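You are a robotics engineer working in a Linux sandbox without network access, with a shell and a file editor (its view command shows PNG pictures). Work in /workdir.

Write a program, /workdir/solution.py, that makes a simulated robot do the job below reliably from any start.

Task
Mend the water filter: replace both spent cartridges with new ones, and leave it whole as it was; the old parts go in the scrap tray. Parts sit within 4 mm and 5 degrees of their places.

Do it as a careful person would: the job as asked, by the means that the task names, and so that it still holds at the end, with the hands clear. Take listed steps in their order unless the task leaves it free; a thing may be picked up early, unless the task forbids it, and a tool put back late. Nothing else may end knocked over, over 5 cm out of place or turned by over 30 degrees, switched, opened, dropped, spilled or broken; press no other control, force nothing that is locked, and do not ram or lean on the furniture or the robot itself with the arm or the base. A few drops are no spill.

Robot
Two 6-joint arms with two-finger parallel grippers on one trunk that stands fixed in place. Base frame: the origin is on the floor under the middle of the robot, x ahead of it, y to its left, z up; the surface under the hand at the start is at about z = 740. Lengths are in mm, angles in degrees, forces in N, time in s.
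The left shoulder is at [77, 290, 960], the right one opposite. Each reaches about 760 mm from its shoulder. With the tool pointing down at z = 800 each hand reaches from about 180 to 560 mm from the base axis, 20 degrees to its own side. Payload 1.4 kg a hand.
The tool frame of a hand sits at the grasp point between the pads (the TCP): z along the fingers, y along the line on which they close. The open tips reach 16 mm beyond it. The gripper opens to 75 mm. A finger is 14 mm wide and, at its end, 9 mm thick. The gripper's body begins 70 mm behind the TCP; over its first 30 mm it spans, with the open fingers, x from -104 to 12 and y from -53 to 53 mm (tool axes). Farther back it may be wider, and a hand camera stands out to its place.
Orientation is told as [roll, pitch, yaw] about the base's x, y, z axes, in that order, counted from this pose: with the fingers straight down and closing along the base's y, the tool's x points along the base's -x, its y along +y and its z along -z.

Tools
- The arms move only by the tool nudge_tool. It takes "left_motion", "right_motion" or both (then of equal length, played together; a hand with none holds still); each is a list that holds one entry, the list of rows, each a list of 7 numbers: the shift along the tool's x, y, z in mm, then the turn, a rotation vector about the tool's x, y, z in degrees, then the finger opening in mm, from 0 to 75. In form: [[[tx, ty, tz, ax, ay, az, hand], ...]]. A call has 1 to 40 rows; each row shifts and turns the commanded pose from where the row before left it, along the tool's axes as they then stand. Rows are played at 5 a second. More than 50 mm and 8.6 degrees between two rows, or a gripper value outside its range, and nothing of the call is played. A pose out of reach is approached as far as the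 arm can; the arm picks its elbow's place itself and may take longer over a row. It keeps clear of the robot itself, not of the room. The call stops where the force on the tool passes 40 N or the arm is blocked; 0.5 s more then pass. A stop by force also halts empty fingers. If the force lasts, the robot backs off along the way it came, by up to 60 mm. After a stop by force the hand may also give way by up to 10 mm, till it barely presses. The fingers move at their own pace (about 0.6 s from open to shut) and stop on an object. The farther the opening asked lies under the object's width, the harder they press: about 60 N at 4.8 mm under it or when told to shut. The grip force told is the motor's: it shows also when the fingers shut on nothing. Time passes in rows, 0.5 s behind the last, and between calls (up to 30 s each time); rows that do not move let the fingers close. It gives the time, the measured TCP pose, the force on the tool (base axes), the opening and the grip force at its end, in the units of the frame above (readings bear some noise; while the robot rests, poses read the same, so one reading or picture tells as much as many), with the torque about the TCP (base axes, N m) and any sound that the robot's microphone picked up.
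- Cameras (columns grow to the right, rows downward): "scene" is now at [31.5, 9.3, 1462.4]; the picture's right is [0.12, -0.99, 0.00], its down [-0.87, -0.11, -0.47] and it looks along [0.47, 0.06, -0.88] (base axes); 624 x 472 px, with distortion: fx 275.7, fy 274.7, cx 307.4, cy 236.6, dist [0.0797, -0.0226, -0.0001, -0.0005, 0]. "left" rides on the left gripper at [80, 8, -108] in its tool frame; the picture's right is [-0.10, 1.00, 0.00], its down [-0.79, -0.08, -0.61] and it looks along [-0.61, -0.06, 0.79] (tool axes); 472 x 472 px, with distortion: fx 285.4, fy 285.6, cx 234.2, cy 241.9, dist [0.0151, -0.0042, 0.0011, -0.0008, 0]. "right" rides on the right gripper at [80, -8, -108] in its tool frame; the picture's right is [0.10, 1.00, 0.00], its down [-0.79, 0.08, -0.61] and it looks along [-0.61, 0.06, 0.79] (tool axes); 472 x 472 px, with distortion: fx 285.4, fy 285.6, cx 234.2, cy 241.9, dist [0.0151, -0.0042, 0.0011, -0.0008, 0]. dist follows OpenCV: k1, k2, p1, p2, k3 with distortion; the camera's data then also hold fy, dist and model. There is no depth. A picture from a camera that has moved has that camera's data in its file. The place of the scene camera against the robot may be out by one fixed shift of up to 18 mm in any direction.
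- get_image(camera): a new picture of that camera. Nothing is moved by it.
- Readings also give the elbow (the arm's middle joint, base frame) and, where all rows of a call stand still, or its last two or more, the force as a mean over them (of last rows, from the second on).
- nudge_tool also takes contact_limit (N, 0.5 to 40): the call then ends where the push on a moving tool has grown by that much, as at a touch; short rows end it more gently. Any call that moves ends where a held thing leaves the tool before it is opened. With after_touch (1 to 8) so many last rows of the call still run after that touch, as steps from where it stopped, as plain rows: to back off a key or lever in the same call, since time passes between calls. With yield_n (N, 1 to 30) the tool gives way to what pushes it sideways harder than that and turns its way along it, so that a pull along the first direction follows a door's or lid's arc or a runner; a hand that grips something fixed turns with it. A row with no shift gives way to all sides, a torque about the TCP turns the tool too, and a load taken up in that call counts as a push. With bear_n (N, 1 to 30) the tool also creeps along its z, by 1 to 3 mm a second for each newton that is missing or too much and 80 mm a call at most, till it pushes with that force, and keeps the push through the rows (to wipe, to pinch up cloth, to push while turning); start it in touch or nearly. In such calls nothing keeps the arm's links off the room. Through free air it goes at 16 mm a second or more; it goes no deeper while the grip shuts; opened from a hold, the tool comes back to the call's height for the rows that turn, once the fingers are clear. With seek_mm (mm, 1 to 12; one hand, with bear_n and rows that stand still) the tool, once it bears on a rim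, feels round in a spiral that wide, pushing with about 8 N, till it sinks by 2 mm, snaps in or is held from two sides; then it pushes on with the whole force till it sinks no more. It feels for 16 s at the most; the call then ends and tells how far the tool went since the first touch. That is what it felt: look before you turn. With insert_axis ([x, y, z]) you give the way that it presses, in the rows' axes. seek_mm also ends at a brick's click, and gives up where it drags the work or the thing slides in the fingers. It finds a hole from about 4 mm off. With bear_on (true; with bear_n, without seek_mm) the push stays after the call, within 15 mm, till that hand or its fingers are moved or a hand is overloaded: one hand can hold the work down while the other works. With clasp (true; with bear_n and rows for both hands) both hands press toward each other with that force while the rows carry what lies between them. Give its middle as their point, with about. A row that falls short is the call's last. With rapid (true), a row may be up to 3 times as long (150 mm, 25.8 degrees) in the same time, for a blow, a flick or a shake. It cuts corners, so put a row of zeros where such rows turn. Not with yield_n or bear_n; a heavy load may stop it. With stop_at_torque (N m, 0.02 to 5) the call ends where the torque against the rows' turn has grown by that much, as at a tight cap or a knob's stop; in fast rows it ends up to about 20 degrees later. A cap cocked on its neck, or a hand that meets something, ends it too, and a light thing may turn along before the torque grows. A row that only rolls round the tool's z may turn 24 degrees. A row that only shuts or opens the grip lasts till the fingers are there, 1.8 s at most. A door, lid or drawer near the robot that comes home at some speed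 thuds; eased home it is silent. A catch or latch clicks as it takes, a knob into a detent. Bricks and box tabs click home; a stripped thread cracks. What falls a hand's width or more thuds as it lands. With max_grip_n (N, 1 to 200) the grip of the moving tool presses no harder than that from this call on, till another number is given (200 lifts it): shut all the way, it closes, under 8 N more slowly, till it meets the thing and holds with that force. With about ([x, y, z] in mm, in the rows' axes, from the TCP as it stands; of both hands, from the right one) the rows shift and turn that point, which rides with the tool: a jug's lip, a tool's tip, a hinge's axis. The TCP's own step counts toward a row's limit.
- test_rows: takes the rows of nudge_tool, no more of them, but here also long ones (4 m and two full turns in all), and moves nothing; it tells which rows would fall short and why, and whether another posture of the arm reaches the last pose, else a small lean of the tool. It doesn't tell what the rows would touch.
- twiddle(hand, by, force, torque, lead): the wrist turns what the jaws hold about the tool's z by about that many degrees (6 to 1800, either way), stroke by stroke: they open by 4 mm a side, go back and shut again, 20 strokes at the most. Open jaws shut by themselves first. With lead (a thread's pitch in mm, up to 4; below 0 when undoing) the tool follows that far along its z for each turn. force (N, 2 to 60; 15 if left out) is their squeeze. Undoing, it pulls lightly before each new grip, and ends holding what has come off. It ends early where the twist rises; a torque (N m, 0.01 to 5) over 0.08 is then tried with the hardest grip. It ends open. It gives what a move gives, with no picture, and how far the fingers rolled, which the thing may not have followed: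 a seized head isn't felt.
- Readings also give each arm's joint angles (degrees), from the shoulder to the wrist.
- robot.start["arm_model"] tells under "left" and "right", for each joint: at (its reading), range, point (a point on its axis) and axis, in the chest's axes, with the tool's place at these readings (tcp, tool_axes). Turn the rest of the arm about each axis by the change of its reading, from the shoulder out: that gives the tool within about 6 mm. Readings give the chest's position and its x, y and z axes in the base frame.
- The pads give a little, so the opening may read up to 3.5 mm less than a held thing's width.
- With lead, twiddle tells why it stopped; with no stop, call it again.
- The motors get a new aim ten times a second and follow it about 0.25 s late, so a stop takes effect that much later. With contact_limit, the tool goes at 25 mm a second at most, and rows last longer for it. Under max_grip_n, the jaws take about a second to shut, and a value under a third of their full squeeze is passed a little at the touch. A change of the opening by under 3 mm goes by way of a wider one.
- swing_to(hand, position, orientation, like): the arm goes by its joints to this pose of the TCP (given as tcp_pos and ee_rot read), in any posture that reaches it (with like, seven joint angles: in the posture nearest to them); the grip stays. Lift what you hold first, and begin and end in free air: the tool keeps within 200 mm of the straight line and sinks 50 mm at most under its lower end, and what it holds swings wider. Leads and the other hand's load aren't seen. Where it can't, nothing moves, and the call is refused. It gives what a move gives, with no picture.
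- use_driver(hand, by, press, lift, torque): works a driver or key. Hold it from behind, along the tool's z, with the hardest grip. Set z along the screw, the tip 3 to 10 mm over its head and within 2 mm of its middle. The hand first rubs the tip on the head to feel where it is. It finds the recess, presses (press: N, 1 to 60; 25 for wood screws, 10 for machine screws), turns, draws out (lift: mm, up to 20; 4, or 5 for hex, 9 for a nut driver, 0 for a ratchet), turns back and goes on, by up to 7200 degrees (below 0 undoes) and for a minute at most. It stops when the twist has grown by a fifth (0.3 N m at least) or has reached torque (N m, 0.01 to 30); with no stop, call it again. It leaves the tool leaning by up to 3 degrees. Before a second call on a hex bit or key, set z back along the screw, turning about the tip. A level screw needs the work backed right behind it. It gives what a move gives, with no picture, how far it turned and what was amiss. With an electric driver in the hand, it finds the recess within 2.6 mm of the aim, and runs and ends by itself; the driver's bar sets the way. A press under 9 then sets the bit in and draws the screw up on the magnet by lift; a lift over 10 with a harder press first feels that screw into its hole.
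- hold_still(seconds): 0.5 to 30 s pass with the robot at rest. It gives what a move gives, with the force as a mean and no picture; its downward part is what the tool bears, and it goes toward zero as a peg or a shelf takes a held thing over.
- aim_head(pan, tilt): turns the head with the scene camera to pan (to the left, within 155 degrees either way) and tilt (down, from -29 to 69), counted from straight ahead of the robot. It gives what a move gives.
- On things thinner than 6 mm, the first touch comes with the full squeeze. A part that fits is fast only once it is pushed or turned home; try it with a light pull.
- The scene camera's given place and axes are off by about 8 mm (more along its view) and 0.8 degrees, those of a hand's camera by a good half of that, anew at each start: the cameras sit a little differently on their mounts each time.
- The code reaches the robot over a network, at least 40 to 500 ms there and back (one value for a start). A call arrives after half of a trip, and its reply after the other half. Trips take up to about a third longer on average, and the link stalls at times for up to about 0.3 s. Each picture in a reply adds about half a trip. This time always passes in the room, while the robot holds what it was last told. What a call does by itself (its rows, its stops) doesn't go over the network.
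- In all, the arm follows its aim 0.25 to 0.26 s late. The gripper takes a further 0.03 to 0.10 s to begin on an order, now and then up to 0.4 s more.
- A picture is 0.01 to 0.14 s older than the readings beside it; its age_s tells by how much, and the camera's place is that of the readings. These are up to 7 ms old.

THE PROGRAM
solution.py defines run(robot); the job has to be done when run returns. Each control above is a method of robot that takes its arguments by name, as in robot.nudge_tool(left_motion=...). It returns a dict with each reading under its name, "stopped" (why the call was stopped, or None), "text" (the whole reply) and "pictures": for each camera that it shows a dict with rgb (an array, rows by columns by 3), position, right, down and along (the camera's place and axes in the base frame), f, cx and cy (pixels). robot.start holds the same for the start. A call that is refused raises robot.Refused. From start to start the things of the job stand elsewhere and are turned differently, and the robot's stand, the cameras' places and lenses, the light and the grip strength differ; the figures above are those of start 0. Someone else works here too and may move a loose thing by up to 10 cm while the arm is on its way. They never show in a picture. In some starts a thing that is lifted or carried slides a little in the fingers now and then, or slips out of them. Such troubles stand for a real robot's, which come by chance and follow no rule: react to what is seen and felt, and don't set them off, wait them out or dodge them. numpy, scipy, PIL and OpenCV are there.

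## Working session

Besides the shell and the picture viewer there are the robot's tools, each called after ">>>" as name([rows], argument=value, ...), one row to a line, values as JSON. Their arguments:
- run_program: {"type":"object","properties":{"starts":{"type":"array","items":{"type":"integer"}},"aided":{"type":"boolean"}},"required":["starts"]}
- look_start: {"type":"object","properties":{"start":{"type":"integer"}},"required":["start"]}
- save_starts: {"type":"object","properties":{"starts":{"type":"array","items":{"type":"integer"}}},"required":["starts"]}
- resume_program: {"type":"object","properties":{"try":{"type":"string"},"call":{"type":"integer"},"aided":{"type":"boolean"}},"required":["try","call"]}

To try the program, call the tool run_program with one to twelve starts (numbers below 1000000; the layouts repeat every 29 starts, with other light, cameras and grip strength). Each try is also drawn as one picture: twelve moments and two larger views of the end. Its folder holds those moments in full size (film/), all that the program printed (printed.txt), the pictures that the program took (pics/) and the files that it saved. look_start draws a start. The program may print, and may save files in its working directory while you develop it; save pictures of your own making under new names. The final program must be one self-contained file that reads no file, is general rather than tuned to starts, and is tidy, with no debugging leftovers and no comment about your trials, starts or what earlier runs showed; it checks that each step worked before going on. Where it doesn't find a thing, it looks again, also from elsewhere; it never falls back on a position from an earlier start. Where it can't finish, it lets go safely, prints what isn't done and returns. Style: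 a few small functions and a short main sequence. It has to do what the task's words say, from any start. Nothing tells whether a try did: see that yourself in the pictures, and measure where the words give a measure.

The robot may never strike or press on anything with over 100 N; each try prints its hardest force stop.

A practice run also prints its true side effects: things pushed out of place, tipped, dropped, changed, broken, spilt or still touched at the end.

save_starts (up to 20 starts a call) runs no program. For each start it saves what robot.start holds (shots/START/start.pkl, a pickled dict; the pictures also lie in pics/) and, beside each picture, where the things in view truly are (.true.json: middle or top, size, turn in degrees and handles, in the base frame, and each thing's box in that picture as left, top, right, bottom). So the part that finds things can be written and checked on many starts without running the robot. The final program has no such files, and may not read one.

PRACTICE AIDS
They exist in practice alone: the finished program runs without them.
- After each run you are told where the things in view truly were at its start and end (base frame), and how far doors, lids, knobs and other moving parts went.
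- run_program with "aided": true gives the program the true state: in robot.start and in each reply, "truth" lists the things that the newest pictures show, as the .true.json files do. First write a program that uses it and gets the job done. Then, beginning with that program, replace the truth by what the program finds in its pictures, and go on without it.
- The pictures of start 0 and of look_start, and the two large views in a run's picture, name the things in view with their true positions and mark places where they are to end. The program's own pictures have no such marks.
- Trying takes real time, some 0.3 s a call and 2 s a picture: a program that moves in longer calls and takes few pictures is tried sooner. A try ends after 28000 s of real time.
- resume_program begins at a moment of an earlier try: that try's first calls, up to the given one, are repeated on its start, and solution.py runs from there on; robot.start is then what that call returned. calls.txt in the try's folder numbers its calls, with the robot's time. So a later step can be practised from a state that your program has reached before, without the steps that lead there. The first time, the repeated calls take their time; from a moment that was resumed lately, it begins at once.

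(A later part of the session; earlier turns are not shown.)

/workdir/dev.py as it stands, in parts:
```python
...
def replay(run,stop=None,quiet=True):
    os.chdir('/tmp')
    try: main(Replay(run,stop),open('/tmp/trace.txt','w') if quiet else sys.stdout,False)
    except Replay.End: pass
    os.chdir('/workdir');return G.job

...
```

```bash
cd /workdir && sed -n 1050,1560p lib.py
```

```text
           for tilt in (50, 65, 80, 95, 110, 125) for sign in (1, -1)]
    return high + low


def grips(name):
    """The ways to hold a thing, and the turns about its axis that leave it the same."""
    return (hood_grips(), SPINS[:1]) if name == "hood" else (cartridge_grips(), SPINS)


def foot_of(name):
    return np.array([0, 0, kind_of(name).bulk[-1][:, 2].min()])


def opening_for(width):
    return min(width + 19, 75)


def second_grips(name, held, costs):
    """The (cost, grip, spin) with which another hand can take hold of a thing that sits at this pose in a hand."""
    holds, spins = grips(name)
    ours = [solid for pose in backed(np.eye(4), 0, 35) for solid in hand_bulk(pose, opening_for(THICKNESS))]
    options = [(cost + crowding(gap(ours, hand_bulk(held @ spin @ grip.pose, opening_for(THICKNESS)))), grip, spin)
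               for grip, cost in zip(holds, costs) if cost < np.inf for spin in spins]
    return [option for option in options if option[0] < np.inf]


def offers(side):
    """Tool poses in which a hand may hold a thing out to the other one."""
    points = list(itertools.product((340, 420), (-80, 0, 80), (990, 1050)))
    ways = itertools.product(points, range(-90, 1, 30), range(10, 91, 20), range(-120, 121, 30))
    return np.array([tool_at(point, heading * SIDES[side], tilt) @ turn(z=roll)
                     for point, heading, tilt, roll in ways])


def delivery(room, grip, width, goals):
    """The cost of the best goal for a thing held with this grip, and its index."""
    places = {support: room.map.place(support) for support in {goal.support for goal in goals}}
    paths = backed([places[goal.support] @ goal.pose @ grip for goal in goals], 0, 70, 0)
    paths[:, 2, 2, 3] += goals[0].rise
    return room.best([goal.cost for goal in goals], paths, opening_for(width) - 6)


class Job:
    """Finds things, picks them up and puts them down. One thing is handled at a time."""

    def __init__(self, robot):
        self.robot, self.map = robot, Map(robot.start)
        self.sight = Sight(robot, self.map)
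        self.arms = {side: Arm(robot, self.map, side) for side in SIDES}
        self.troubles, self.grip, self.origin, self.eyes = 0, None, None, []

    def whim(self, *shape):
        """Costs by chance, so that a step is tried in another way after each trouble."""
        return CHANCE.random(shape) * 0.6 * self.troubles

    def room(self, side, without=None):
        """The room of an arm while the other one rests."""
        return Room(self.map, side, without, [REST[OTHER[side]]])

    def face(self, side, point, aside=0, others=None):
        """Aim a hand's camera at a point, with the other arm at these poses or at rest; gives whether it could."""
        heading = bearing(point - shoulder(side)) + aside
        views = list(itertools.product((0, 12, 25, 40, 55), (170, 220, 280, 340), (-40, -20, 0, 20, 40)))
        poses = [tool_at(point, heading + swing, tilt) @ shift(z=-back) for tilt, back, swing in views]
        costs = np.abs(np.array(views) - (40 if others else 25, 0, 0)) @ (1 / 30, 1 / 100, 1 / 20)
        costs += 2 * self.whim(len(views))
        index = Room(self.map, side, None, others or [REST[OTHER[side]]]).best(costs, backed(poses, 0, -30), 75)[1]
        if index is not None:
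            if not others:
                self.arms[OTHER[side]].rest()
            self.arms[side].travel(poses[index])
        return index is not None

    def nearest_free(self, point):
        """The hand to look at a point with: an empty one, if there is one."""
        return min(SIDES, key=lambda side: (bool(self.map.load(side)), norm(point - shoulder(side))))

    def outlooks(self, names):
        """Bring a camera to one viewpoint after the other, and name it."""
        points = [self.map.place(name)[:3, 3] for name in names if name in self.map.carrier]
        for point in points:
            if self.face(self.nearest_free(point), point):
                yield self.nearest_free(point)
        for arm in self.arms.values():
            arm.rest()
        yield "scene"
        points += [np.array([x, y, TABLE + 40]) for y in (220, 20, -200, -450) for x in (360, 560)]
        for aside, point in itertools.product((0, 35, -35), points):
            if self.face(self.nearest_free(point), point, aside):
                yield self.nearest_free(point)

    def find(self, *names):
        """Look around until the map is sure of these things."""
        def missing():
            return [name for name in names if name not in self.map.carrier or name in self.sight.doubted]

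        outlooks = self.outlooks(missing())
        for stray in itertools.count(190, 30):
            if not missing():
                return
            camera = next(outlooks, None)
            if not camera:
                raise Trouble("not found: " + ", ".join(missing()))
            self.sight.look(camera, missing(), stray)

    def watch(self, name):
        """Look with the cameras that are on the work; gives whether a thing was seen."""
        seen = {name} & {thing for camera in self.eyes for thing in self.sight.look(camera, [name])}
        self.sight.doubted -= seen
        return bool(seen)

    def home_in(self, arm, aim, stages, name):
        """Go through the poses aim(stage), looking after each one that a thing is where it was taken to be."""
        watched = "filter" if self.map.carrier.get(name) == "filter" else name
        for stage in stages:
            pose = aim(stage)
            arm.move(pose)
            arm.settle(pose, max(1.2, stage / 20))
            if not self.watch(watched) and watched and stage == stages[0]:
                self.sight.doubted.add(watched)
            miss = to_six(inv(pose) @ aim(stage))
            if watched in self.sight.doubted or norm(miss[:3]) > 10 + stage / 8 or norm(miss[3:]) > 10:
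                raise Trouble(f"{watched} is not where it was")

    def grasp(self, arm, name, grip, spin):
        """Close a hand on a thing."""
        def aim(back):
            return self.map.place(name) @ spin @ grip.pose @ shift(z=-back)

        arm.jaws(opening_for(grip.width))
        arm.travel(aim(80))
        self.eyes = [arm.side]
        self.home_in(arm, aim, (80, 35), name)
        arm.move(aim(0), 10)
        arm.settle(aim(0), 1.2)
        self.grip = grip
        arm.jaws(0)
        if abs(self.map.width[arm.side] - grip.width) > 4:
            arm.jaws(opening_for(grip.width))
            self.sight.doubted.add(name)
            raise Trouble(f"the hand did not get hold of {name}")
        self.map.take(name, arm.side, grip.pose)

    def onward(self, side, name, goals):
        """What it costs a hand to bring a thing to its goals, for each grip."""
        room = self.room(side, name)
        return np.array([grip.cost + delivery(room, grip.pose, grip.width, goals)[0] for grip in grips(name)[0]])

    def over_filter(self, name):
        return norm((self.map.place(name) - self.map.place("filter"))[:2, 3]) < 70

    def holds(self, side, name, rise, onward):
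        """Each (cost, grip, spin) with which a hand may take a thing where it is, lift it and get it to its goals.

        A cartridge that lies against something is met off its middle, so that a finger rolls it clear.
        """
        (holds, spins), room = grips(name), self.room(side, name)
        if name != "hood" and lean(self.map.place(name)) > 75:
            spins = np.vstack([spins @ shift(y=aside) for aside in ASIDES])
        for grip, rest in zip(holds, onward[side]):
            paths = backed(self.map.place(name) @ spins @ grip.pose, 0, 40, 80, 0)
            paths[:, 3, 2, 3] += rise
            costs = norm(spins[:, :3, 3], axis=1) / 3 + self.whim(len(spins))
            cost, index = room.best(costs, paths, opening_for(grip.width))
            if cost < np.inf and rest > grip.passing:
                takers = second_grips(name, inv(grip.pose), onward[OTHER[side]])
                rest = min([rest] + [grip.passing + taker[0] for taker in takers])
            cost += rest + self.whim()
            if cost < np.inf:
                yield cost, grip, spins[index]

    def pick(self, name, goals):
        """Take a thing with the hand and grip that suit both where it is and where it is to go."""
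        self.find(name)
        rise = HOOD_RISE if name == "hood" and self.over_filter(name) else RISE
        onward = {side: self.onward(side, name, goals) for side in SIDES}
        options = [(*hold, side) for side in SIDES for hold in self.holds(side, name, rise, onward)]
        if not options:
            raise Trouble(f"no hand can take {name}")
        _, grip, spin, side = min(options, key=lambda option: option[0])
        self.arms[OTHER[side]].rest()
        self.grasp(self.arms[side], name, grip, spin)
        self.origin = Goal(MAKESHIFT, None, self.map.place(name), rise)
        self.lift(self.arms[side], rise)

    def lift(self, arm, rise):
        """Lift what a hand has just taken straight up; a cartridge in its socket needs a pull."""
        start = arm.pose()
        self.touch()
        for height in (25, rise):
            arm.move(shift(z=height) @ start, 8)
        if arm.pose()[2, 3] - start[2, 3] < rise - 20:
            raise Trouble(f"{arm.held()} does not come up")

    def meeting(self, giver, taker, name, goals):
        """The best pose for a giving hand, with the grip and spin for the taking one."""
        held = self.map.pose(name)
        pairs = second_grips(name, held, self.onward(taker, name, goals))
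        poses = offers(giver)
        takes = np.array([held @ spin @ grip.pose for _, grip, spin in pairs]).reshape(-1, 4, 4)
        paths = backed(poses[:, None] @ takes, 0, 40, 80)
        room, own = self.room(giver), backed(poses, 0, 80)
        costs = np.array([pair[0] for pair in pairs]) + self.whim(*paths.shape[:2])
        ranks = room.strain(own).max(1) + (costs + self.room(taker).strain(paths).max(2)).min(1, initial=np.inf)
        best = np.inf, None
        for k in np.argsort(ranks)[:80]:
            if ranks[k] < best[0] - 0.5:
                first = room.best(0, own[k:k + 1], 75, self.arms[giver].load())[0]
                beside = Room(self.map, taker, name, [poses[k]])
                cost, index = beside.best(costs[k] + first, paths[k], opening_for(THICKNESS))
                best = (cost, (poses[k], *pairs[index][1:])) if cost < best[0] else best
        if best[0] == np.inf:
            raise Trouble(f"{name} cannot be passed to the other hand")
        return best[1]

    def hand_over(self, name, goals):
        """Pass a cartridge to the other hand, in the air over the table."""
        giver = self.arms[self.map.carrier[name]]
        taker = self.arms[OTHER[giver.side]]
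        pose, grip, spin = self.meeting(giver.side, taker.side, name, goals)
        taker.rest()
        giver.travel(pose)
        self.sight.look(giver.side)
        self.grasp(taker, name, grip, spin)
        giver.jaws(opening_for(THICKNESS))
        giver.move(giver.pose() @ shift(z=-80))

    def deliverer(self, name, goals):
        """Get a thing into a hand that reaches one of its goals; gives the arm and that goal."""
        if not goals:
            raise Trouble(f"there is no place for {name}")
        if self.map.carrier.get(name) not in SIDES:
            self.pick(name, goals)
        for passes_left in (2, 1, 0):
            arm = self.arms[self.map.carrier[name]]
            self.sight.look(arm.side)
            index = delivery(self.room(arm.side), inv(self.map.pose(name)), self.grip.width, goals)[1]
            if index is not None:
                return arm, goals[index]
            if not passes_left or name == "hood":
                raise Trouble(f"{name} cannot be brought to its place")
            self.hand_over(name, goals)

    def bring(self, name, goals, stages):
        """Bring a thing down over its best goal, through these heights; gives the arm and its aim by height.

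        Over the filter or the tray, the other hand's camera watches from the side.
        """
        arm, goal = self.deliverer(name, goals)

        def aim(height):
            return shift(z=height) @ self.map.place(goal.support) @ goal.pose @ inv(self.map.pose(name))

        self.arms[OTHER[arm.side]].rest()
        arm.travel(aim(goal.rise))
        self.eyes, point = [arm.side], apply(shift(z=-20) @ aim(0) @ self.map.pose(name), foot_of(name) + (0, 0, 70))
        if goal.support and self.face(OTHER[arm.side], point, 0, [aim(goal.rise), aim(0), aim(0) @ shift(z=-70)]):
            self.eyes.append(OTHER[arm.side])
        self.home_in(arm, aim, (goal.rise, *stages), goal.support)
        return arm, aim

    def touch(self):
        """Allow for the filter or the tray being nudged by a thing in a hand."""
        held = self.map.bulk(self.map.load("left") + self.map.load("right"))
        for name in ("filter", "tray"):
            if held and gap(self.map.bulk([name]), held) < 15:
                self.map.loosen(name, NUDGED)

    def release(self, arm):
        """Open a hand, draw it back and look at what it let go of."""
        name = arm.held()
        self.touch()
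        self.map.let_go(name)
        arm.jaws(opening_for(self.grip.width) - 6)
        arm.move(arm.pose() @ shift(z=-70))
        if not self.watch(name):
            self.sight.doubted.add(name)
        self.find(name)

    def set_down(self, name, goals):
        """Put a thing down at one of its goals, and let go once it bears there."""
        arm, aim = self.bring(name, goals, [15])
        if abs(arm.press(aim, -3, [3])) > 7:
            self.sight.bare[norm((GRID - self.map.place(name)[:3, 3])[:, :2], axis=1) < 40] = False
            raise Trouble(f"{name} does not come to rest where it should")
        self.release(arm)

    def lose(self, name):
        """Take it that a thing which has slipped out of a hand is somewhere under it."""
        fall = np.vstack(self.map.bulk([name]))[:, 2].min() - TABLE - HOOD_SEAT[2, 3] * self.over_filter(name)
        self.map.set(name, np.full(6, 6), shift(z=-fall) @ self.map.place(name))
        self.sight.doubted.add(name)

    def recover(self):
        """After a trouble: note what has slipped away and get the hands clear."""
        self.touch()
        for arm in self.arms.values():
            if arm.opening == 0:
                arm.jaws(0)
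            if arm.held() and abs(self.map.width[arm.side] - self.grip.width) > 4:
                self.lose(arm.held())
            if not arm.held() and arm.opening == 0:
                arm.jaws(opening_for(self.grip.width))
            arm.back_off()


# ----------------------------------------------------------------- the job

SEARCH = [(0, 0), (-3, 0), (3, 0), (0, -3), (0, 3), (-6, 0), (6, 0)]
TRIES = 7
REGRIP = (2, 4)


def survey(job):
    """Find everything, and let each hand learn its errors by looking at the filter."""
    checked = {side: job.sight.check_camera(side) for side in SIDES}
    for arm in job.arms.values():
        arm.rest()
    job.sight.look("scene", ["tray", "filter", "leaflet", "holder"] + FRESH)
    job.find("filter")
    for side, aside in itertools.product(SIDES, (-25, 25)):
        if job.face(side, apply(job.map.place("filter"), (0, 0, 60)), aside):
            checked[side] = checked[side] or job.sight.check_camera(side)
            job.sight.look(side, ["filter", "leaflet", "holder", "tray"] + FRESH)
    if not job.sight.tuned.issuperset(SIDES):
        raise Trouble("a hand's camera does not find the filter")
    job.arms["right"].rest()
    job.sight.look("right", ["tray"])
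    job.find("tray", "leaflet", *FRESH)


def free_spots(job, name):
    """Goals on the bare table, well away from everything else."""
    others = job.map.bulk(set(job.map.carrier) - {name})
    radius, stance = (75, np.eye(4)) if name == "hood" else (25, STANDING)
    edge, spots = max(job.map.place(other)[1, 3] for other in ("filter", "holder") if other in job.map.carrier), []
    for point in GRID[np.all(GRID[:, :2] % 40 == 0, axis=1) & (GRID[:, 1] < edge)]:
        if job.sight.bare[norm(GRID - point, axis=1) < radius + 20].mean() > 0.95:
            room = gap([lathe((radius, 0), (radius, 140), count=12) + point], others)
            spots += [(100 / room + norm(point - job.map.place("filter")[:3, 3]) / 400, *point)] if room > 20 else []
    return [Goal(cost + 3 * (spin[1, 0] > -0.4), None, shift(*point) @ spin @ stance, RISE)
            for cost, *point in sorted(spots)[:25] for spin in SPINS[::2]]


def tray_spots(job, name):
    """Goals in the tray: a cartridge leans on its low edge so that it lies down in a free lane, or it stands."""
    others = [apply(inv(job.map.place("tray")), solid) for solid in job.map.bulk(set(job.map.carrier) - {name})]

    def room(pose):
        return gap([apply(pose, solid) for solid in kind_of(name).bulk], others)

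    goals = []
    for angle, back, lane in ((90, 35, 38), (-90, 35, 38), (0, 27, 50), (180, 27, 50)):
        for side, slant in itertools.product((-1, 0, 1), (50, 62, 75)):
            foot = turn(z=angle) @ shift(-back, side * lane, 4.5)
            pose, lying = (foot @ turn(y=tip) @ shift(-21.6, 0, 84) for tip in (slant, 90))
            squeeze = max(0, 2 - room(pose), -room(lying))
            cost = (75 - slant) / 40 + 2 * (side == 0) + 0.5 * (back < 30) + squeeze / 3
            goals += [Goal(cost, "tray", pose @ spin, RISE) for spin in SPINS[::12] if squeeze < 9]
    spots = [shift(x, y, 4.5) @ STANDING for x in (-37, 0, 37) for y in (-52, 0, 52)]
    return goals + [Goal(5, "tray", spot @ spin, RISE) for spot in spots if room(spot) > 3 for spin in SPINS[::2]]


def offset(job, name, seat):
    """How far a part is from a seat on the filter: aside and up in mm, and in degrees."""
    miss = inv(job.map.place("filter") @ seat) @ job.map.place(name)
    spun = abs((bearing(miss[:3, 0]) + 90) % 180 - 90) if name == "hood" else 0
    return norm(miss[:2, 3]), abs(miss[2, 3]), max(lean(miss), spun)


def mount(job, name, seats):
    """Note that a part now sits on the filter, if the pictures bear that out."""
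    seat = min(seats, key=lambda seat: offset(job, name, seat))
    if np.greater(offset(job, name, seat), (6, 4.5, 4)).any():
        raise Trouble(f"{name} does not sit right")
    job.map.set(name, np.zeros(6), job.map.place("filter") @ seat, "filter")


def put_back(job, name):
    """Set a held thing down on a free spot, or else where it was taken from."""
    job.set_down(name, free_spots(job, name) + [job.origin])


def park_hood(job):
    job.set_down("hood", free_spots(job, "hood"))
    if lean(job.map.place("hood")) > 8:
        raise Trouble("the hood does not stand upright")


def take_off_hood(job):
    job.find("hood")
    room = gap(job.map.bulk(["hood"]), job.map.bulk(set(job.map.carrier) - {"hood"}))
    if job.map.carrier["hood"] or room < 60:
        park_hood(job)


def scrap(job, name):
    def in_tray():
        x, y, z = apply(inv(job.map.place("tray")) @ job.map.place(name), (0, 0, -46))
        return not job.map.carrier[name] and abs(x) < 55 and abs(y) < 70 and z < 65

    job.find("tray", name)
    if not in_tray():
        job.set_down(name, tray_spots(job, name))
    if not in_tray():
        raise Trouble(f"{name} is not in the tray")


def press_home(job, arm, aim):
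    """Press a cartridge in; gives whether it clicked. One that sinks in with no click needs a new grip."""
    if arm.press(aim, 8, (5, 9, 13, 17, 21, 25)) < 7 and "snap" not in arm.heard:
        job.release(arm)
        raise Trouble("the cartridge did not click")
    return "snap" in arm.heard


def lower_home(job, arm, aim):
    """Lower the hood over the plinth; gives whether it went all the way down."""
    return arm.press(aim, -5, [4]) < 5


def seat(job, name, seats, goals, stages, lower):
    """Bring a part onto the filter; where it lands beside its seat, try a little aside."""
    arm, aim = job.bring(name, goals, stages)
    for along, across in SEARCH:
        aside = shift(*apply(turn(z=bearing(arm.pose()[:3, 2])), (along, across, 0)))
        arm.move(aside @ aim(stages[-1]))
        arm.settle(aside @ aim(stages[-1]), 0.8, apply(job.map.pose(name), foot_of(name)))
        if lower(job, arm, lambda height: aside @ aim(height)):
            job.release(arm)
            return mount(job, name, seats)
        job.touch()
        arm.move(aside @ aim(stages[-1] + 8))
        job.watch("filter")
    raise Trouble(f"{name} does not go into its place")


def next_fresh(job):
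    """The new cartridge to fit next: one that is on its way, else one that stands."""
    left = [name for name in FRESH if job.map.carrier[name] != "filter"]
    job.find("filter", *left)
    begun = [name for name in left if job.map.carrier[name] or job.over_filter(name)]
    return min(begun or left, key=lambda name: lean(job.map.place(name)) > 20)


def install(job):
    name = next_fresh(job)
    if job.troubles in REGRIP and job.map.carrier[name] in SIDES:
        put_back(job, name)
    empty = [socket for socket in SOCKETS if all(offset(job, part, socket)[0] > 10 for part in job.map.load("filter"))]
    goals = [Goal(rank, "filter", socket @ spin, RISE) for rank, socket in enumerate(empty) for spin in SPINS]
    seat(job, name, empty, goals, [35, 22], press_home)


def put_on_hood(job):
    """Put the hood back. It is first stood on the table if it has fallen over, or after repeated troubles."""
    job.find("filter", "hood")
    if job.troubles in REGRIP or lean(job.map.place("hood")) > 25:
        park_hood(job)
    seats = [HOOD_SEAT, HOOD_SEAT @ turn(z=180)]
    goals = [Goal(MAKESHIFT * rank, "filter", pose, HOOD_RISE) for rank, pose in enumerate(seats)]
    seat(job, "hood", seats[:1], goals, [100, 50, 20], lower_home)


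def persist(job, step, *names):
    """Do a step, and again after a trouble; gives the last trouble if it never worked."""
    for count in range(TRIES):
        job.troubles = count
        try:
            if count:
                job.recover()
            return step(job, *names)
        except (Trouble, job.robot.Refused, ValueError, cv2.error) as trouble:
            reason = str(trouble)
    return reason


def let_go(job):
    """Set down whatever is still in a hand, and take the hands clear."""
    job.recover()
    for arm in job.arms.values():
        if arm.held():
            put_back(job, arm.held())
    for arm in job.arms.values():
        arm.rest()


def check_tray(job):
    for name in SPENT:
        scrap(job, name)


def run(robot):
    steps = [("find the parts", survey),
             ("take off the hood", take_off_hood),
             ("scrap the first spent cartridge", scrap, SPENT[0]),
             ("scrap the second spent cartridge", scrap, SPENT[1]),
             ("fit the first new cartridge", install),
             ("fit the second new cartridge", install),
             ("put the hood back", put_on_hood),
             ("check the tray", check_tray)]
    job = Job(robot)
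    for done, (_, *step) in enumerate(steps):
        trouble = persist(job, *step)
        if trouble:
            print(f"Gave up: {trouble}. Not done: " + ", ".join(words for words, *_ in steps[done:]) + ".")
            break
    trouble = persist(job, let_go)
    if trouble:
        print(f"The hands are not clear: {trouble}.")
```

```bash
cd /workdir && (time python3 -c "import dev; dev.replay('026_start104')") 2>&1 | tail -20; tail -5 /tmp/trace.txt; (time python3 fuzz.py 122) 2>&1 | tail
```

```text
calls 305 t 574.5 cpu 96

real	1m30.150s
user	1m36.351s
sys	0m1.013s
303  571   =look right fir try let ERR 
303  571  scrap spent 2
303  571  let_go 
303  571   recover 
304  574   =travel (250,-420,1040 t10 h-30) r miss [-2.9 -0.7  3.2] [-0.2 -0.8  0. ] F[0 1 0] w69.3
seed 122 tray [ 485. -190.] filt [452.6  41.5] -72 [659.1 307. ] l0 h0 [388.8 295.1] l90 h-7
0 41s rows 1146 looks 69 ho:rw59 t40 h18 ->(556,-438) t40 h-30 l0| sp:r t70 h3 eye t40 h-52 ->(488,-228) t20 h-0 l50| sp:r t55 h48 eye t40 h-47 ->(488,-152) t5 h-0 l50| fr:l t35 h-3 eye t40 h37 ->(463,7) t35 h-42 l0| fr:lLOW t20 h-7 fr:r t51 h73 eye t40 h-30 ->(440,77) t35 h3 l0| ho:rw59 t40 h-30 eye t40 h-33 ->(448,40) t40 h18 l0|

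real	0m41.336s
user	0m32.923s
sys	0m17.989s
```

```bash
cd /workdir && cp lib.py solution.py && mkdir -p old/src_final && cp src/*.py old/src_final/ && python3 -m pyflakes solution.py 2>&1 | head; python3 -c "import ast;ast.parse(open('solution.py').read())"; grep -n "open(\|pickle\|truth\|import " solution.py
```

```text
python3.13: No module named pyflakes
10:import itertools
11:from collections import namedtuple
12:from contextlib import suppress
14:import cv2
15:import numpy as np
16:from numpy.linalg import inv, norm
17:from scipy.linalg import block_diag
18:from scipy.spatial import ConvexHull
19:from scipy.spatial.transform import Rotation
```

>>> run_program(starts=[106,107,108,109,110,111,112,113,114,115,116,117])

```text
start 106: the program ran to its end; ended at 463 s after 251 calls; force stops 0; side effects: none; picture: runs/027_start106/film.png
truly, at the start (base frame, mm): water filter middle [436.0, -8.0, 828.0], turned -111.0 degrees; filter hood middle [448.0, 10.0, 839.0], turned -111.0 degrees; fresh cartridge middle [405.0, 241.0, 794.0], turned -30.0 degrees; fresh cartridge middle [365.0, 164.0, 794.0], turned -57.0 degrees; spent cartridge middle [461.0, 45.0, 825.0], turned -111.0 degrees; spent cartridge middle [435.0, -24.0, 825.0], turned -111.0 degrees; filter scrap top [435.0, -240.0, 744.0], turned -90.0 degrees; scrap tray middle [435.0, -240.0, 755.0], turned -90.0 degrees; cartridge holder middle [470.0, 200.0, 751.0], turned -90.0 degrees; filter leaflet middle [664.0, -15.0, 873.0], turned -90.0 degrees
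truly, at the end (base frame, mm): water filter middle [436.0, -8.0, 828.0], turned -111.0 degrees; filter hood middle [448.0, 11.0, 839.0], turned -112.0 degrees; fresh cartridge middle [434.0, -24.0, 825.0], turned -66.0 degrees; fresh cartridge middle [461.0, 45.0, 825.0], turned -33.0 degrees; spent cartridge middle [492.0, -247.0, 766.0], turned -180.0 degrees; spent cartridge middle [384.0, -225.0, 766.0], turned 0.0 degrees; filter scrap top [435.0, -238.0, 744.0], turned -91.0 degrees; scrap tray middle [435.0, -238.0, 755.0], turned -91.0 degrees; cartridge holder middle [470.0, 200.0, 751.0], turned -90.0 degrees

start 107: the program ran to its end; ended at 120 s after 47 calls; force stops 0; side effects: none; picture: runs/027_start107/film.png
truly, at the start (base frame, mm): water filter middle [349.0, -59.0, 828.0], turned -96.0 degrees; filter hood middle [356.0, -38.0, 839.0], turned -96.0 degrees; fresh cartridge middle [409.0, 164.0, 762.0], turned 132.0 degrees; fresh cartridge middle [232.0, 15.0, 794.0], turned -4.0 degrees; spent cartridge middle [360.0, -1.0, 825.0], turned -96.0 degrees; spent cartridge middle [352.0, -75.0, 825.0], turned -96.0 degrees; filter scrap top [335.0, -290.0, 744.0], turned -90.0 degrees; scrap tray middle [335.0, -290.0, 755.0], turned -90.0 degrees; filter leaflet middle [551.0, -56.0, 873.0], turned -84.0 degrees; cartridge holder middle [334.0, 153.0, 751.0], turned -92.0 degrees; door lever middle [692.0, 462.0, 1021.0], turned to -0.0 degrees (shut 0.0, open 40.0)
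truly, at the end (base frame, mm): water filter middle [349.0, -59.0, 828.0], turned -96.0 degrees; filter hood middle [404.0, -442.0, 770.0], turned -86.0 degrees; fresh cartridge middle [409.0, 164.0, 762.0], turned 132.0 degrees; fresh cartridge middle [232.0, 15.0, 794.0], turned -4.0 degrees; spent cartridge middle [360.0, -1.0, 825.0], turned -96.0 degrees; spent cartridge middle [352.0, -75.0, 825.0], turned -96.0 degrees; filter scrap top [326.0, -270.0, 744.0], turned -86.0 degrees; scrap tray middle [326.0, -270.0, 755.0], turned -86.0 degrees; cartridge holder middle [334.0, 153.0, 751.0], turned -92.0 degrees; door lever middle [692.0, 462.0, 1021.0], turned to -0.0 degrees (shut 0.0, open 40.0)
truly, parts that move: door lever turns from 0 (shut) to 40 (open) degrees: -0 at the start, -0 to -0 on the way, -0 at the end
Gave up: no hand can take hood. Not done: take off the hood, scrap the first spent cartridge, scrap the second spent cartridge, fit the first new cartridge, fit the second new cartridge, put the hood back, check the tray.

start 108: the program ran to its end; ended at 519 s after 269 calls; force stops 0; side effects: none; picture: runs/027_start108/film.png
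truly, at the start (base frame, mm): water filter middle [440.0, -13.0, 828.0], turned -58.0 degrees; filter hood middle [433.0, 8.0, 839.0], turned -58.0 degrees; fresh cartridge middle [596.0, 238.0, 762.0], turned -86.0 degrees; fresh cartridge middle [406.0, 193.0, 794.0], turned 40.0 degrees; spent cartridge middle [413.0, 40.0, 825.0], turned -58.0 degrees; spent cartridge middle [452.0, -23.0, 825.0], turned -58.0 degrees; cartridge holder middle [495.0, 204.0, 751.0], turned -87.0 degrees; scrap tray middle [435.0, -240.0, 755.0], turned -90.0 degrees; filter leaflet middle [669.0, -29.0, 873.0], turned -90.0 degrees
truly, at the end (base frame, mm): water filter middle [440.0, -13.0, 828.0], turned -58.0 degrees; filter hood middle [434.0, 8.0, 839.0], turned -58.0 degrees; fresh cartridge middle [414.0, 39.0, 825.0], turned -121.0 degrees; fresh cartridge middle [452.0, -24.0, 825.0], turned -3.0 degrees; spent cartridge middle [485.0, -248.0, 766.0], turned 178.0 degrees; spent cartridge middle [386.0, -230.0, 766.0], turned 180.0 degrees; filter scrap top [435.0, -240.0, 744.0], turned -90.0 degrees; scrap tray middle [435.0, -240.0, 755.0], turned -90.0 degrees; cartridge holder middle [495.0, 204.0, 751.0], turned -87.0 degrees
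truly, parts that move: door lever turns from 0 (shut) to 40 (open) degrees: -0 at the start, -0 to -0 on the way, -0 at the end

start 109: the program ran to its end; ended at 531 s after 276 calls; force stops 0; side effects: none; picture: runs/027_start109/film.png
truly, at the start (base frame, mm): water filter middle [505.0, 62.0, 828.0], turned -88.0 degrees; filter hood middle [509.0, 84.0, 839.0], turned -88.0 degrees; fresh cartridge middle [605.0, 329.0, 782.0], turned 56.0 degrees; fresh cartridge middle [437.0, 240.0, 794.0], turned 48.0 degrees; spent cartridge middle [507.0, 121.0, 825.0], turned -88.0 degrees; spent cartridge middle [510.0, 47.0, 825.0], turned -88.0 degrees; filter scrap top [485.0, -140.0, 744.0], turned -90.0 degrees; cartridge holder middle [520.0, 300.0, 751.0], turned -90.0 degrees; scrap tray middle [485.0, -140.0, 755.0], turned -90.0 degrees
truly, at the end (base frame, mm): water filter middle [502.0, 61.0, 828.0], turned -86.0 degrees; filter hood middle [504.0, 83.0, 839.0], turned -86.0 degrees; fresh cartridge middle [502.0, 119.0, 825.0], turned -11.0 degrees; fresh cartridge middle [507.0, 46.0, 825.0], turned -9.0 degrees; spent cartridge middle [478.0, -180.0, 766.0], turned -91.0 degrees; spent cartridge middle [471.0, -121.0, 766.0], turned 91.0 degrees; filter scrap top [485.0, -140.0, 744.0], turned -90.0 degrees; cartridge holder middle [520.0, 300.0, 751.0], turned -90.0 degrees
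truly, parts that move: door lever turns from 0 (shut) to 40 (open) degrees: -0 at the start, -0 to -0 on the way, -0 at the end

start 110: the program ran to its end; ended at 550 s after 282 calls; force stops 0; side effects: none; picture: runs/027_start110/film.png
truly, at the start (base frame, mm): water filter middle [435.0, 64.0, 828.0], turned -91.0 degrees; filter hood middle [440.0, 85.0, 839.0], turned -91.0 degrees; fresh cartridge middle [551.0, 65.0, 794.0], turned -19.0 degrees; fresh cartridge middle [603.0, 234.0, 783.0], turned -70.0 degrees; spent cartridge middle [441.0, 122.0, 825.0], turned -91.0 degrees; spent cartridge middle [440.0, 48.0, 825.0], turned -91.0 degrees; filter scrap top [485.0, -140.0, 744.0], turned -90.0 degrees; cartridge holder middle [520.0, 300.0, 751.0], turned -90.0 degrees; scrap tray middle [485.0, -140.0, 755.0], turned -90.0 degrees; filter leaflet middle [715.0, 85.0, 873.0], turned -90.0 degrees
truly, at the end (base frame, mm): water filter middle [435.0, 64.0, 828.0], turned -91.0 degrees; filter hood middle [440.0, 87.0, 839.0], turned -91.0 degrees; fresh cartridge middle [440.0, 48.0, 825.0], turned -51.0 degrees; fresh cartridge middle [441.0, 120.0, 826.0], turned -141.0 degrees; spent cartridge middle [484.0, -130.0, 766.0], turned 0.0 degrees; spent cartridge middle [426.0, -128.0, 766.0], turned -180.0 degrees; filter scrap top [485.0, -140.0, 744.0], turned -90.0 degrees; cartridge holder middle [520.0, 300.0, 751.0], turned -90.0 degrees

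start 111: the program ran to its end; ended at 471 s after 258 calls; force stops 0; side effects: none; picture: runs/027_start111/film.png
truly, at the start (base frame, mm): water filter middle [396.0, -24.0, 828.0], turned -81.0 degrees; filter hood middle [397.0, -2.0, 839.0], turned -81.0 degrees; fresh cartridge middle [512.0, 190.0, 794.0], turned 24.0 degrees; fresh cartridge middle [400.0, 155.0, 794.0], turned 110.0 degrees; spent cartridge middle [391.0, 34.0, 825.0], turned -81.0 degrees; spent cartridge middle [403.0, -39.0, 825.0], turned -81.0 degrees; filter scrap top [435.0, -240.0, 744.0], turned -90.0 degrees; cartridge holder middle [470.0, 200.0, 751.0], turned -90.0 degrees; scrap tray middle [435.0, -240.0, 755.0], turned -90.0 degrees; filter leaflet middle [663.0, -34.0, 873.0], turned -88.0 degrees
truly, at the end (base frame, mm): water filter middle [396.0, -24.0, 828.0], turned -81.0 degrees; filter hood middle [397.0, -2.0, 839.0], turned -82.0 degrees; fresh cartridge middle [391.0, 34.0, 825.0], turned 2.0 degrees; fresh cartridge middle [403.0, -39.0, 825.0], turned 89.0 degrees; spent cartridge middle [466.0, -229.0, 766.0], turned 178.0 degrees; spent cartridge middle [377.0, -227.0, 766.0], turned 178.0 degrees; filter scrap top [435.0, -240.0, 744.0], turned -90.0 degrees; scrap tray middle [435.0, -240.0, 755.0], turned -90.0 degrees; cartridge holder middle [470.0, 200.0, 751.0], turned -90.0 degrees
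truly, parts that move: door lever turns from 0 (shut) to 40 (open) degrees: -0 at the start, -0 to -0 on the way, -0 at the end

start 112: the program ran to its end; ended at 524 s after 259 calls; force stops 0; side effects: none; picture: runs/027_start112/film.png
truly, at the start (base frame, mm): water filter middle [347.0, 6.0, 828.0], turned -92.0 degrees; filter hood middle [353.0, 28.0, 839.0], turned -92.0 degrees; fresh cartridge middle [314.0, 287.0, 794.0], turned -128.0 degrees; fresh cartridge middle [451.0, -54.0, 794.0], turned -50.0 degrees; spent cartridge middle [354.0, 65.0, 825.0], turned -92.0 degrees; spent cartridge middle [351.0, -9.0, 825.0], turned -92.0 degrees; filter scrap top [385.0, -190.0, 744.0], turned -90.0 degrees; cartridge holder middle [420.0, 250.0, 751.0], turned -90.0 degrees; filter leaflet middle [613.0, 72.0, 873.0], turned -93.0 degrees; scrap tray middle [385.0, -190.0, 755.0], turned -90.0 degrees
truly, at the end (base frame, mm): water filter middle [347.0, 6.0, 828.0], turned -92.0 degrees; filter hood middle [352.0, 29.0, 839.0], turned -92.0 degrees; fresh cartridge middle [351.0, -10.0, 825.0], turned 96.0 degrees; fresh cartridge middle [354.0, 64.0, 825.0], turned -7.0 degrees; spent cartridge middle [333.0, -177.0, 766.0], turned 179.0 degrees; spent cartridge middle [441.0, -177.0, 766.0], turned 1.0 degrees; filter scrap top [385.0, -189.0, 744.0], turned -90.0 degrees; cartridge holder middle [420.0, 250.0, 751.0], turned -90.0 degrees; scrap tray middle [385.0, -189.0, 755.0], turned -90.0 degrees

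start 113: the program ran to its end; ended at 634 s after 265 calls; force stops 0; side effects: none; picture: runs/027_start113/film.png
truly, at the start (base frame, mm): water filter middle [400.0, 67.0, 828.0], turned -77.0 degrees; filter hood middle [400.0, 89.0, 839.0], turned -77.0 degrees; fresh cartridge middle [364.0, 349.0, 794.0], turned -55.0 degrees; fresh cartridge middle [587.0, 353.0, 794.0], turned 111.0 degrees; spent cartridge middle [392.0, 125.0, 825.0], turned -77.0 degrees; spent cartridge middle [409.0, 53.0, 825.0], turned -77.0 degrees; filter scrap top [385.0, -140.0, 744.0], turned -90.0 degrees; cartridge holder middle [420.0, 300.0, 751.0], turned -90.0 degrees; scrap tray middle [385.0, -140.0, 755.0], turned -90.0 degrees; filter leaflet middle [606.0, 97.0, 873.0], turned -90.0 degrees
truly, at the end (base frame, mm): water filter middle [400.0, 67.0, 828.0], turned -77.0 degrees; filter hood middle [400.0, 89.0, 839.0], turned -78.0 degrees; fresh cartridge middle [409.0, 52.0, 825.0], turned -164.0 degrees; fresh cartridge middle [393.0, 124.0, 825.0], turned 94.0 degrees; spent cartridge middle [334.0, -126.0, 766.0], turned 180.0 degrees; spent cartridge middle [443.0, -126.0, 766.0], turned 1.0 degrees; filter scrap top [385.0, -139.0, 744.0], turned -90.0 degrees; cartridge holder middle [420.0, 300.0, 751.0], turned -90.0 degrees; scrap tray middle [385.0, -139.0, 755.0], turned -90.0 degrees
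truly, parts that move: door lever turns from 0 (shut) to 40 (open) degrees: -0 at the start, -0 to -0 on the way, -0 at the end

start 114: the program ran to its end; ended at 636 s after 309 calls; force stops 0; side effects: none; picture: runs/027_start114/film.png
truly, at the start (base frame, mm): water filter middle [343.0, 10.0, 828.0], turned -85.0 degrees; filter hood middle [346.0, 32.0, 839.0], turned -85.0 degrees; fresh cartridge middle [421.0, 323.0, 794.0], turned -72.0 degrees; fresh cartridge middle [277.0, 188.0, 794.0], turned 138.0 degrees; spent cartridge middle [342.0, 68.0, 825.0], turned -85.0 degrees; spent cartridge middle [349.0, -5.0, 825.0], turned -85.0 degrees; filter scrap top [335.0, -190.0, 744.0], turned -90.0 degrees; scrap tray middle [335.0, -190.0, 755.0], turned -90.0 degrees; cartridge holder middle [370.0, 250.0, 751.0], turned -90.0 degrees; filter leaflet middle [564.0, 66.0, 873.0], turned -90.0 degrees
truly, at the end (base frame, mm): water filter middle [343.0, 10.0, 828.0], turned -85.0 degrees; filter hood middle [345.0, 32.0, 839.0], turned -85.0 degrees; fresh cartridge middle [349.0, -6.0, 825.0], turned -157.0 degrees; fresh cartridge middle [342.0, 68.0, 825.0], turned 68.0 degrees; spent cartridge middle [282.0, -174.0, 766.0], turned -179.0 degrees; spent cartridge middle [384.0, -177.0, 766.0], turned -1.0 degrees; filter scrap top [333.0, -188.0, 744.0], turned -92.0 degrees; cartridge holder middle [370.0, 250.0, 751.0], turned -90.0 degrees; scrap tray middle [333.0, -188.0, 755.0], turned -92.0 degrees
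truly, parts that move: door lever turns from 0 (shut) to 40 (open) degrees: -0 at the start, -0 to -0 on the way, -0 at the end

start 115: the program ran to its end; ended at 620 s after 273 calls; force stops 0; side effects: none; picture: runs/027_start115/film.png
truly, at the start (base frame, mm): water filter middle [406.0, -71.0, 828.0], turned -82.0 degrees; filter hood middle [407.0, -49.0, 839.0], turned -82.0 degrees; fresh cartridge middle [363.0, 177.0, 794.0], turned 28.0 degrees; fresh cartridge middle [562.0, 193.0, 794.0], turned 165.0 degrees; spent cartridge middle [403.0, -12.0, 825.0], turned -82.0 degrees; spent cartridge middle [412.0, -86.0, 825.0], turned -82.0 degrees; filter scrap top [435.0, -290.0, 744.0], turned -90.0 degrees; cartridge holder middle [470.0, 150.0, 751.0], turned -90.0 degrees; scrap tray middle [435.0, -290.0, 755.0], turned -90.0 degrees; filter leaflet middle [653.0, -69.0, 873.0], turned -93.0 degrees
truly, at the end (base frame, mm): water filter middle [406.0, -71.0, 828.0], turned -82.0 degrees; filter hood middle [406.0, -48.0, 839.0], turned -82.0 degrees; fresh cartridge middle [412.0, -86.0, 825.0], turned 21.0 degrees; fresh cartridge middle [402.0, -12.0, 825.0], turned 145.0 degrees; spent cartridge middle [495.0, -284.0, 766.0], turned 180.0 degrees; spent cartridge middle [380.0, -277.0, 766.0], turned -180.0 degrees; filter scrap top [435.0, -290.0, 744.0], turned -90.0 degrees; scrap tray middle [435.0, -290.0, 755.0], turned -90.0 degrees
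truly, parts that move: door lever turns from 0 (shut) to 40 (open) degrees: -0 at the start, -0 to -0 on the way, -0 at the end

start 116: the program ran to its end; ended at 562 s after 285 calls; force stops 0; side effects: none; picture: runs/027_start116/film.png
truly, at the start (base frame, mm): water filter middle [383.0, -38.0, 828.0], turned -104.0 degrees; filter hood middle [393.0, -18.0, 839.0], turned -104.0 degrees; fresh cartridge middle [320.0, 189.0, 794.0], turned -78.0 degrees; fresh cartridge middle [357.0, 278.0, 762.0], turned 52.0 degrees; spent cartridge middle [401.0, 18.0, 825.0], turned -104.0 degrees; spent cartridge middle [384.0, -54.0, 825.0], turned -104.0 degrees; filter scrap top [385.0, -240.0, 744.0], turned -90.0 degrees; cartridge holder middle [438.0, 179.0, 751.0], turned -87.0 degrees; scrap tray middle [385.0, -240.0, 755.0], turned -90.0 degrees; filter leaflet middle [602.0, -39.0, 873.0], turned -94.0 degrees
truly, at the end (base frame, mm): water filter middle [383.0, -38.0, 828.0], turned -104.0 degrees; filter hood middle [393.0, -17.0, 839.0], turned -105.0 degrees; fresh cartridge middle [384.0, -55.0, 825.0], turned -78.0 degrees; fresh cartridge middle [402.0, 18.0, 825.0], turned -125.0 degrees; spent cartridge middle [335.0, -226.0, 766.0], turned -180.0 degrees; spent cartridge middle [435.0, -225.0, 766.0], turned 1.0 degrees; filter scrap top [385.0, -238.0, 744.0], turned -89.0 degrees; scrap tray middle [385.0, -238.0, 755.0], turned -89.0 degrees; cartridge holder middle [438.0, 179.0, 751.0], turned -87.0 degrees

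start 117: the program ran to its end; ended at 547 s after 269 calls; force stops 0; side effects: none; picture: runs/027_start117/film.png
truly, at the start (base frame, mm): water filter middle [487.0, 25.0, 828.0], turned -103.0 degrees; filter hood middle [497.0, 45.0, 839.0], turned -103.0 degrees; fresh cartridge middle [422.0, 289.0, 794.0], turned 37.0 degrees; fresh cartridge middle [565.0, 150.0, 762.0], turned 48.0 degrees; spent cartridge middle [505.0, 81.0, 825.0], turned -103.0 degrees; spent cartridge middle [489.0, 9.0, 825.0], turned -103.0 degrees; filter scrap top [485.0, -190.0, 744.0], turned -90.0 degrees; scrap tray middle [485.0, -190.0, 755.0], turned -90.0 degrees; cartridge holder middle [525.0, 250.0, 751.0], turned -114.0 degrees; filter leaflet middle [712.0, 29.0, 873.0], turned -92.0 degrees
truly, at the end (base frame, mm): water filter middle [487.0, 25.0, 828.0], turned -103.0 degrees; filter hood middle [495.0, 44.0, 839.0], turned -103.0 degrees; fresh cartridge middle [489.0, 8.0, 825.0], turned -21.0 degrees; fresh cartridge middle [505.0, 80.0, 825.0], turned -21.0 degrees; spent cartridge middle [538.0, -200.0, 766.0], turned -179.0 degrees; spent cartridge middle [433.0, -178.0, 766.0], turned 179.0 degrees; filter scrap top [485.0, -190.0, 744.0], turned -90.0 degrees; scrap tray middle [485.0, -190.0, 755.0], turned -90.0 degrees; cartridge holder middle [524.0, 251.0, 751.0], turned -114.0 degrees
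```

```bash
cd /workdir && cmp lib.py solution.py && ls runs/027_start107 runs/027_start107/pics runs/027_start107/film && cut -c1-230 runs/027_start107/calls.txt
```

```text
runs/027_start107:
calls.txt
film
film.png
pics
printed.txt
solution.py

runs/027_start107/film:
00_0s.png
01_9s.png
02_26s.png
03_34s.png
04_46s.png
05_53s.png
06_65s.png
07_78s.png
08_90s.png
09_97s.png
10_116s.png
11_120s.png

runs/027_start107/pics:
000_left.json
000_left.png
000_right.json
000_right.png
000_scene.json
000_scene.png
001_left.json
001_left.png
002_right.json
002_right.png
006_scene.json
006_scene.png
009_left.json
009_left.png
012_left.json
012_left.png
017_right.json
017_right.png
020_right.json
020_right.png
023_right.json
023_right.png
024_scene.json
024_scene.png
027_left.json
027_left.png
034_right.json
034_right.png
045_right.json
045_right.png
054_right.json
054_right.png
061_right.json
061_right.png
063_scene.json
063_scene.png
1 0.2 s get_image
2 1.0 s get_image
3 4.3 s nudge_tool
4 8.4 s nudge_tool
5 8.6 s get_image
6 19.7 s nudge_tool
7 19.9 s get_image
8 26.3 s nudge_tool
9 26.6 s get_image
10 33.7 s nudge_tool
11 39.0 s nudge_tool
12 39.2 s get_image
13 46.0 s nudge_tool
14 46.2 s get_image
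15 52.3 s nudge_tool
16 52.5 s get_image
17 53.1 s get_image
18 58.5 s nudge_tool
19 58.8 s get_image
20 65.0 s nudge_tool
21 66.6 s nudge_tool
22 72.0 s nudge_tool
23 73.5 s nudge_tool
24 73.8 s get_image
25 76.3 s nudge_tool
26 77.9 s nudge_tool
27 79.4 s nudge_tool
28 81.0 s nudge_tool
29 82.5 s nudge_tool
30 84.1 s nudge_tool
31 85.6 s nudge_tool
32 87.2 s nudge_tool
33 87.5 s get_image
34 90.1 s nudge_tool
35 91.6 s nudge_tool
36 93.2 s nudge_tool
37 94.9 s nudge_tool
38 97.1 s nudge_tool
39 101.3 s nudge_tool
40 101.5 s get_image
41 109.4 s nudge_tool
42 111.0 s nudge_tool
43 113.0 s nudge_tool
44 115.7 s nudge_tool
45 115.9 s get_image
46 119.0 s nudge_tool
47 119.3 s get_image
```

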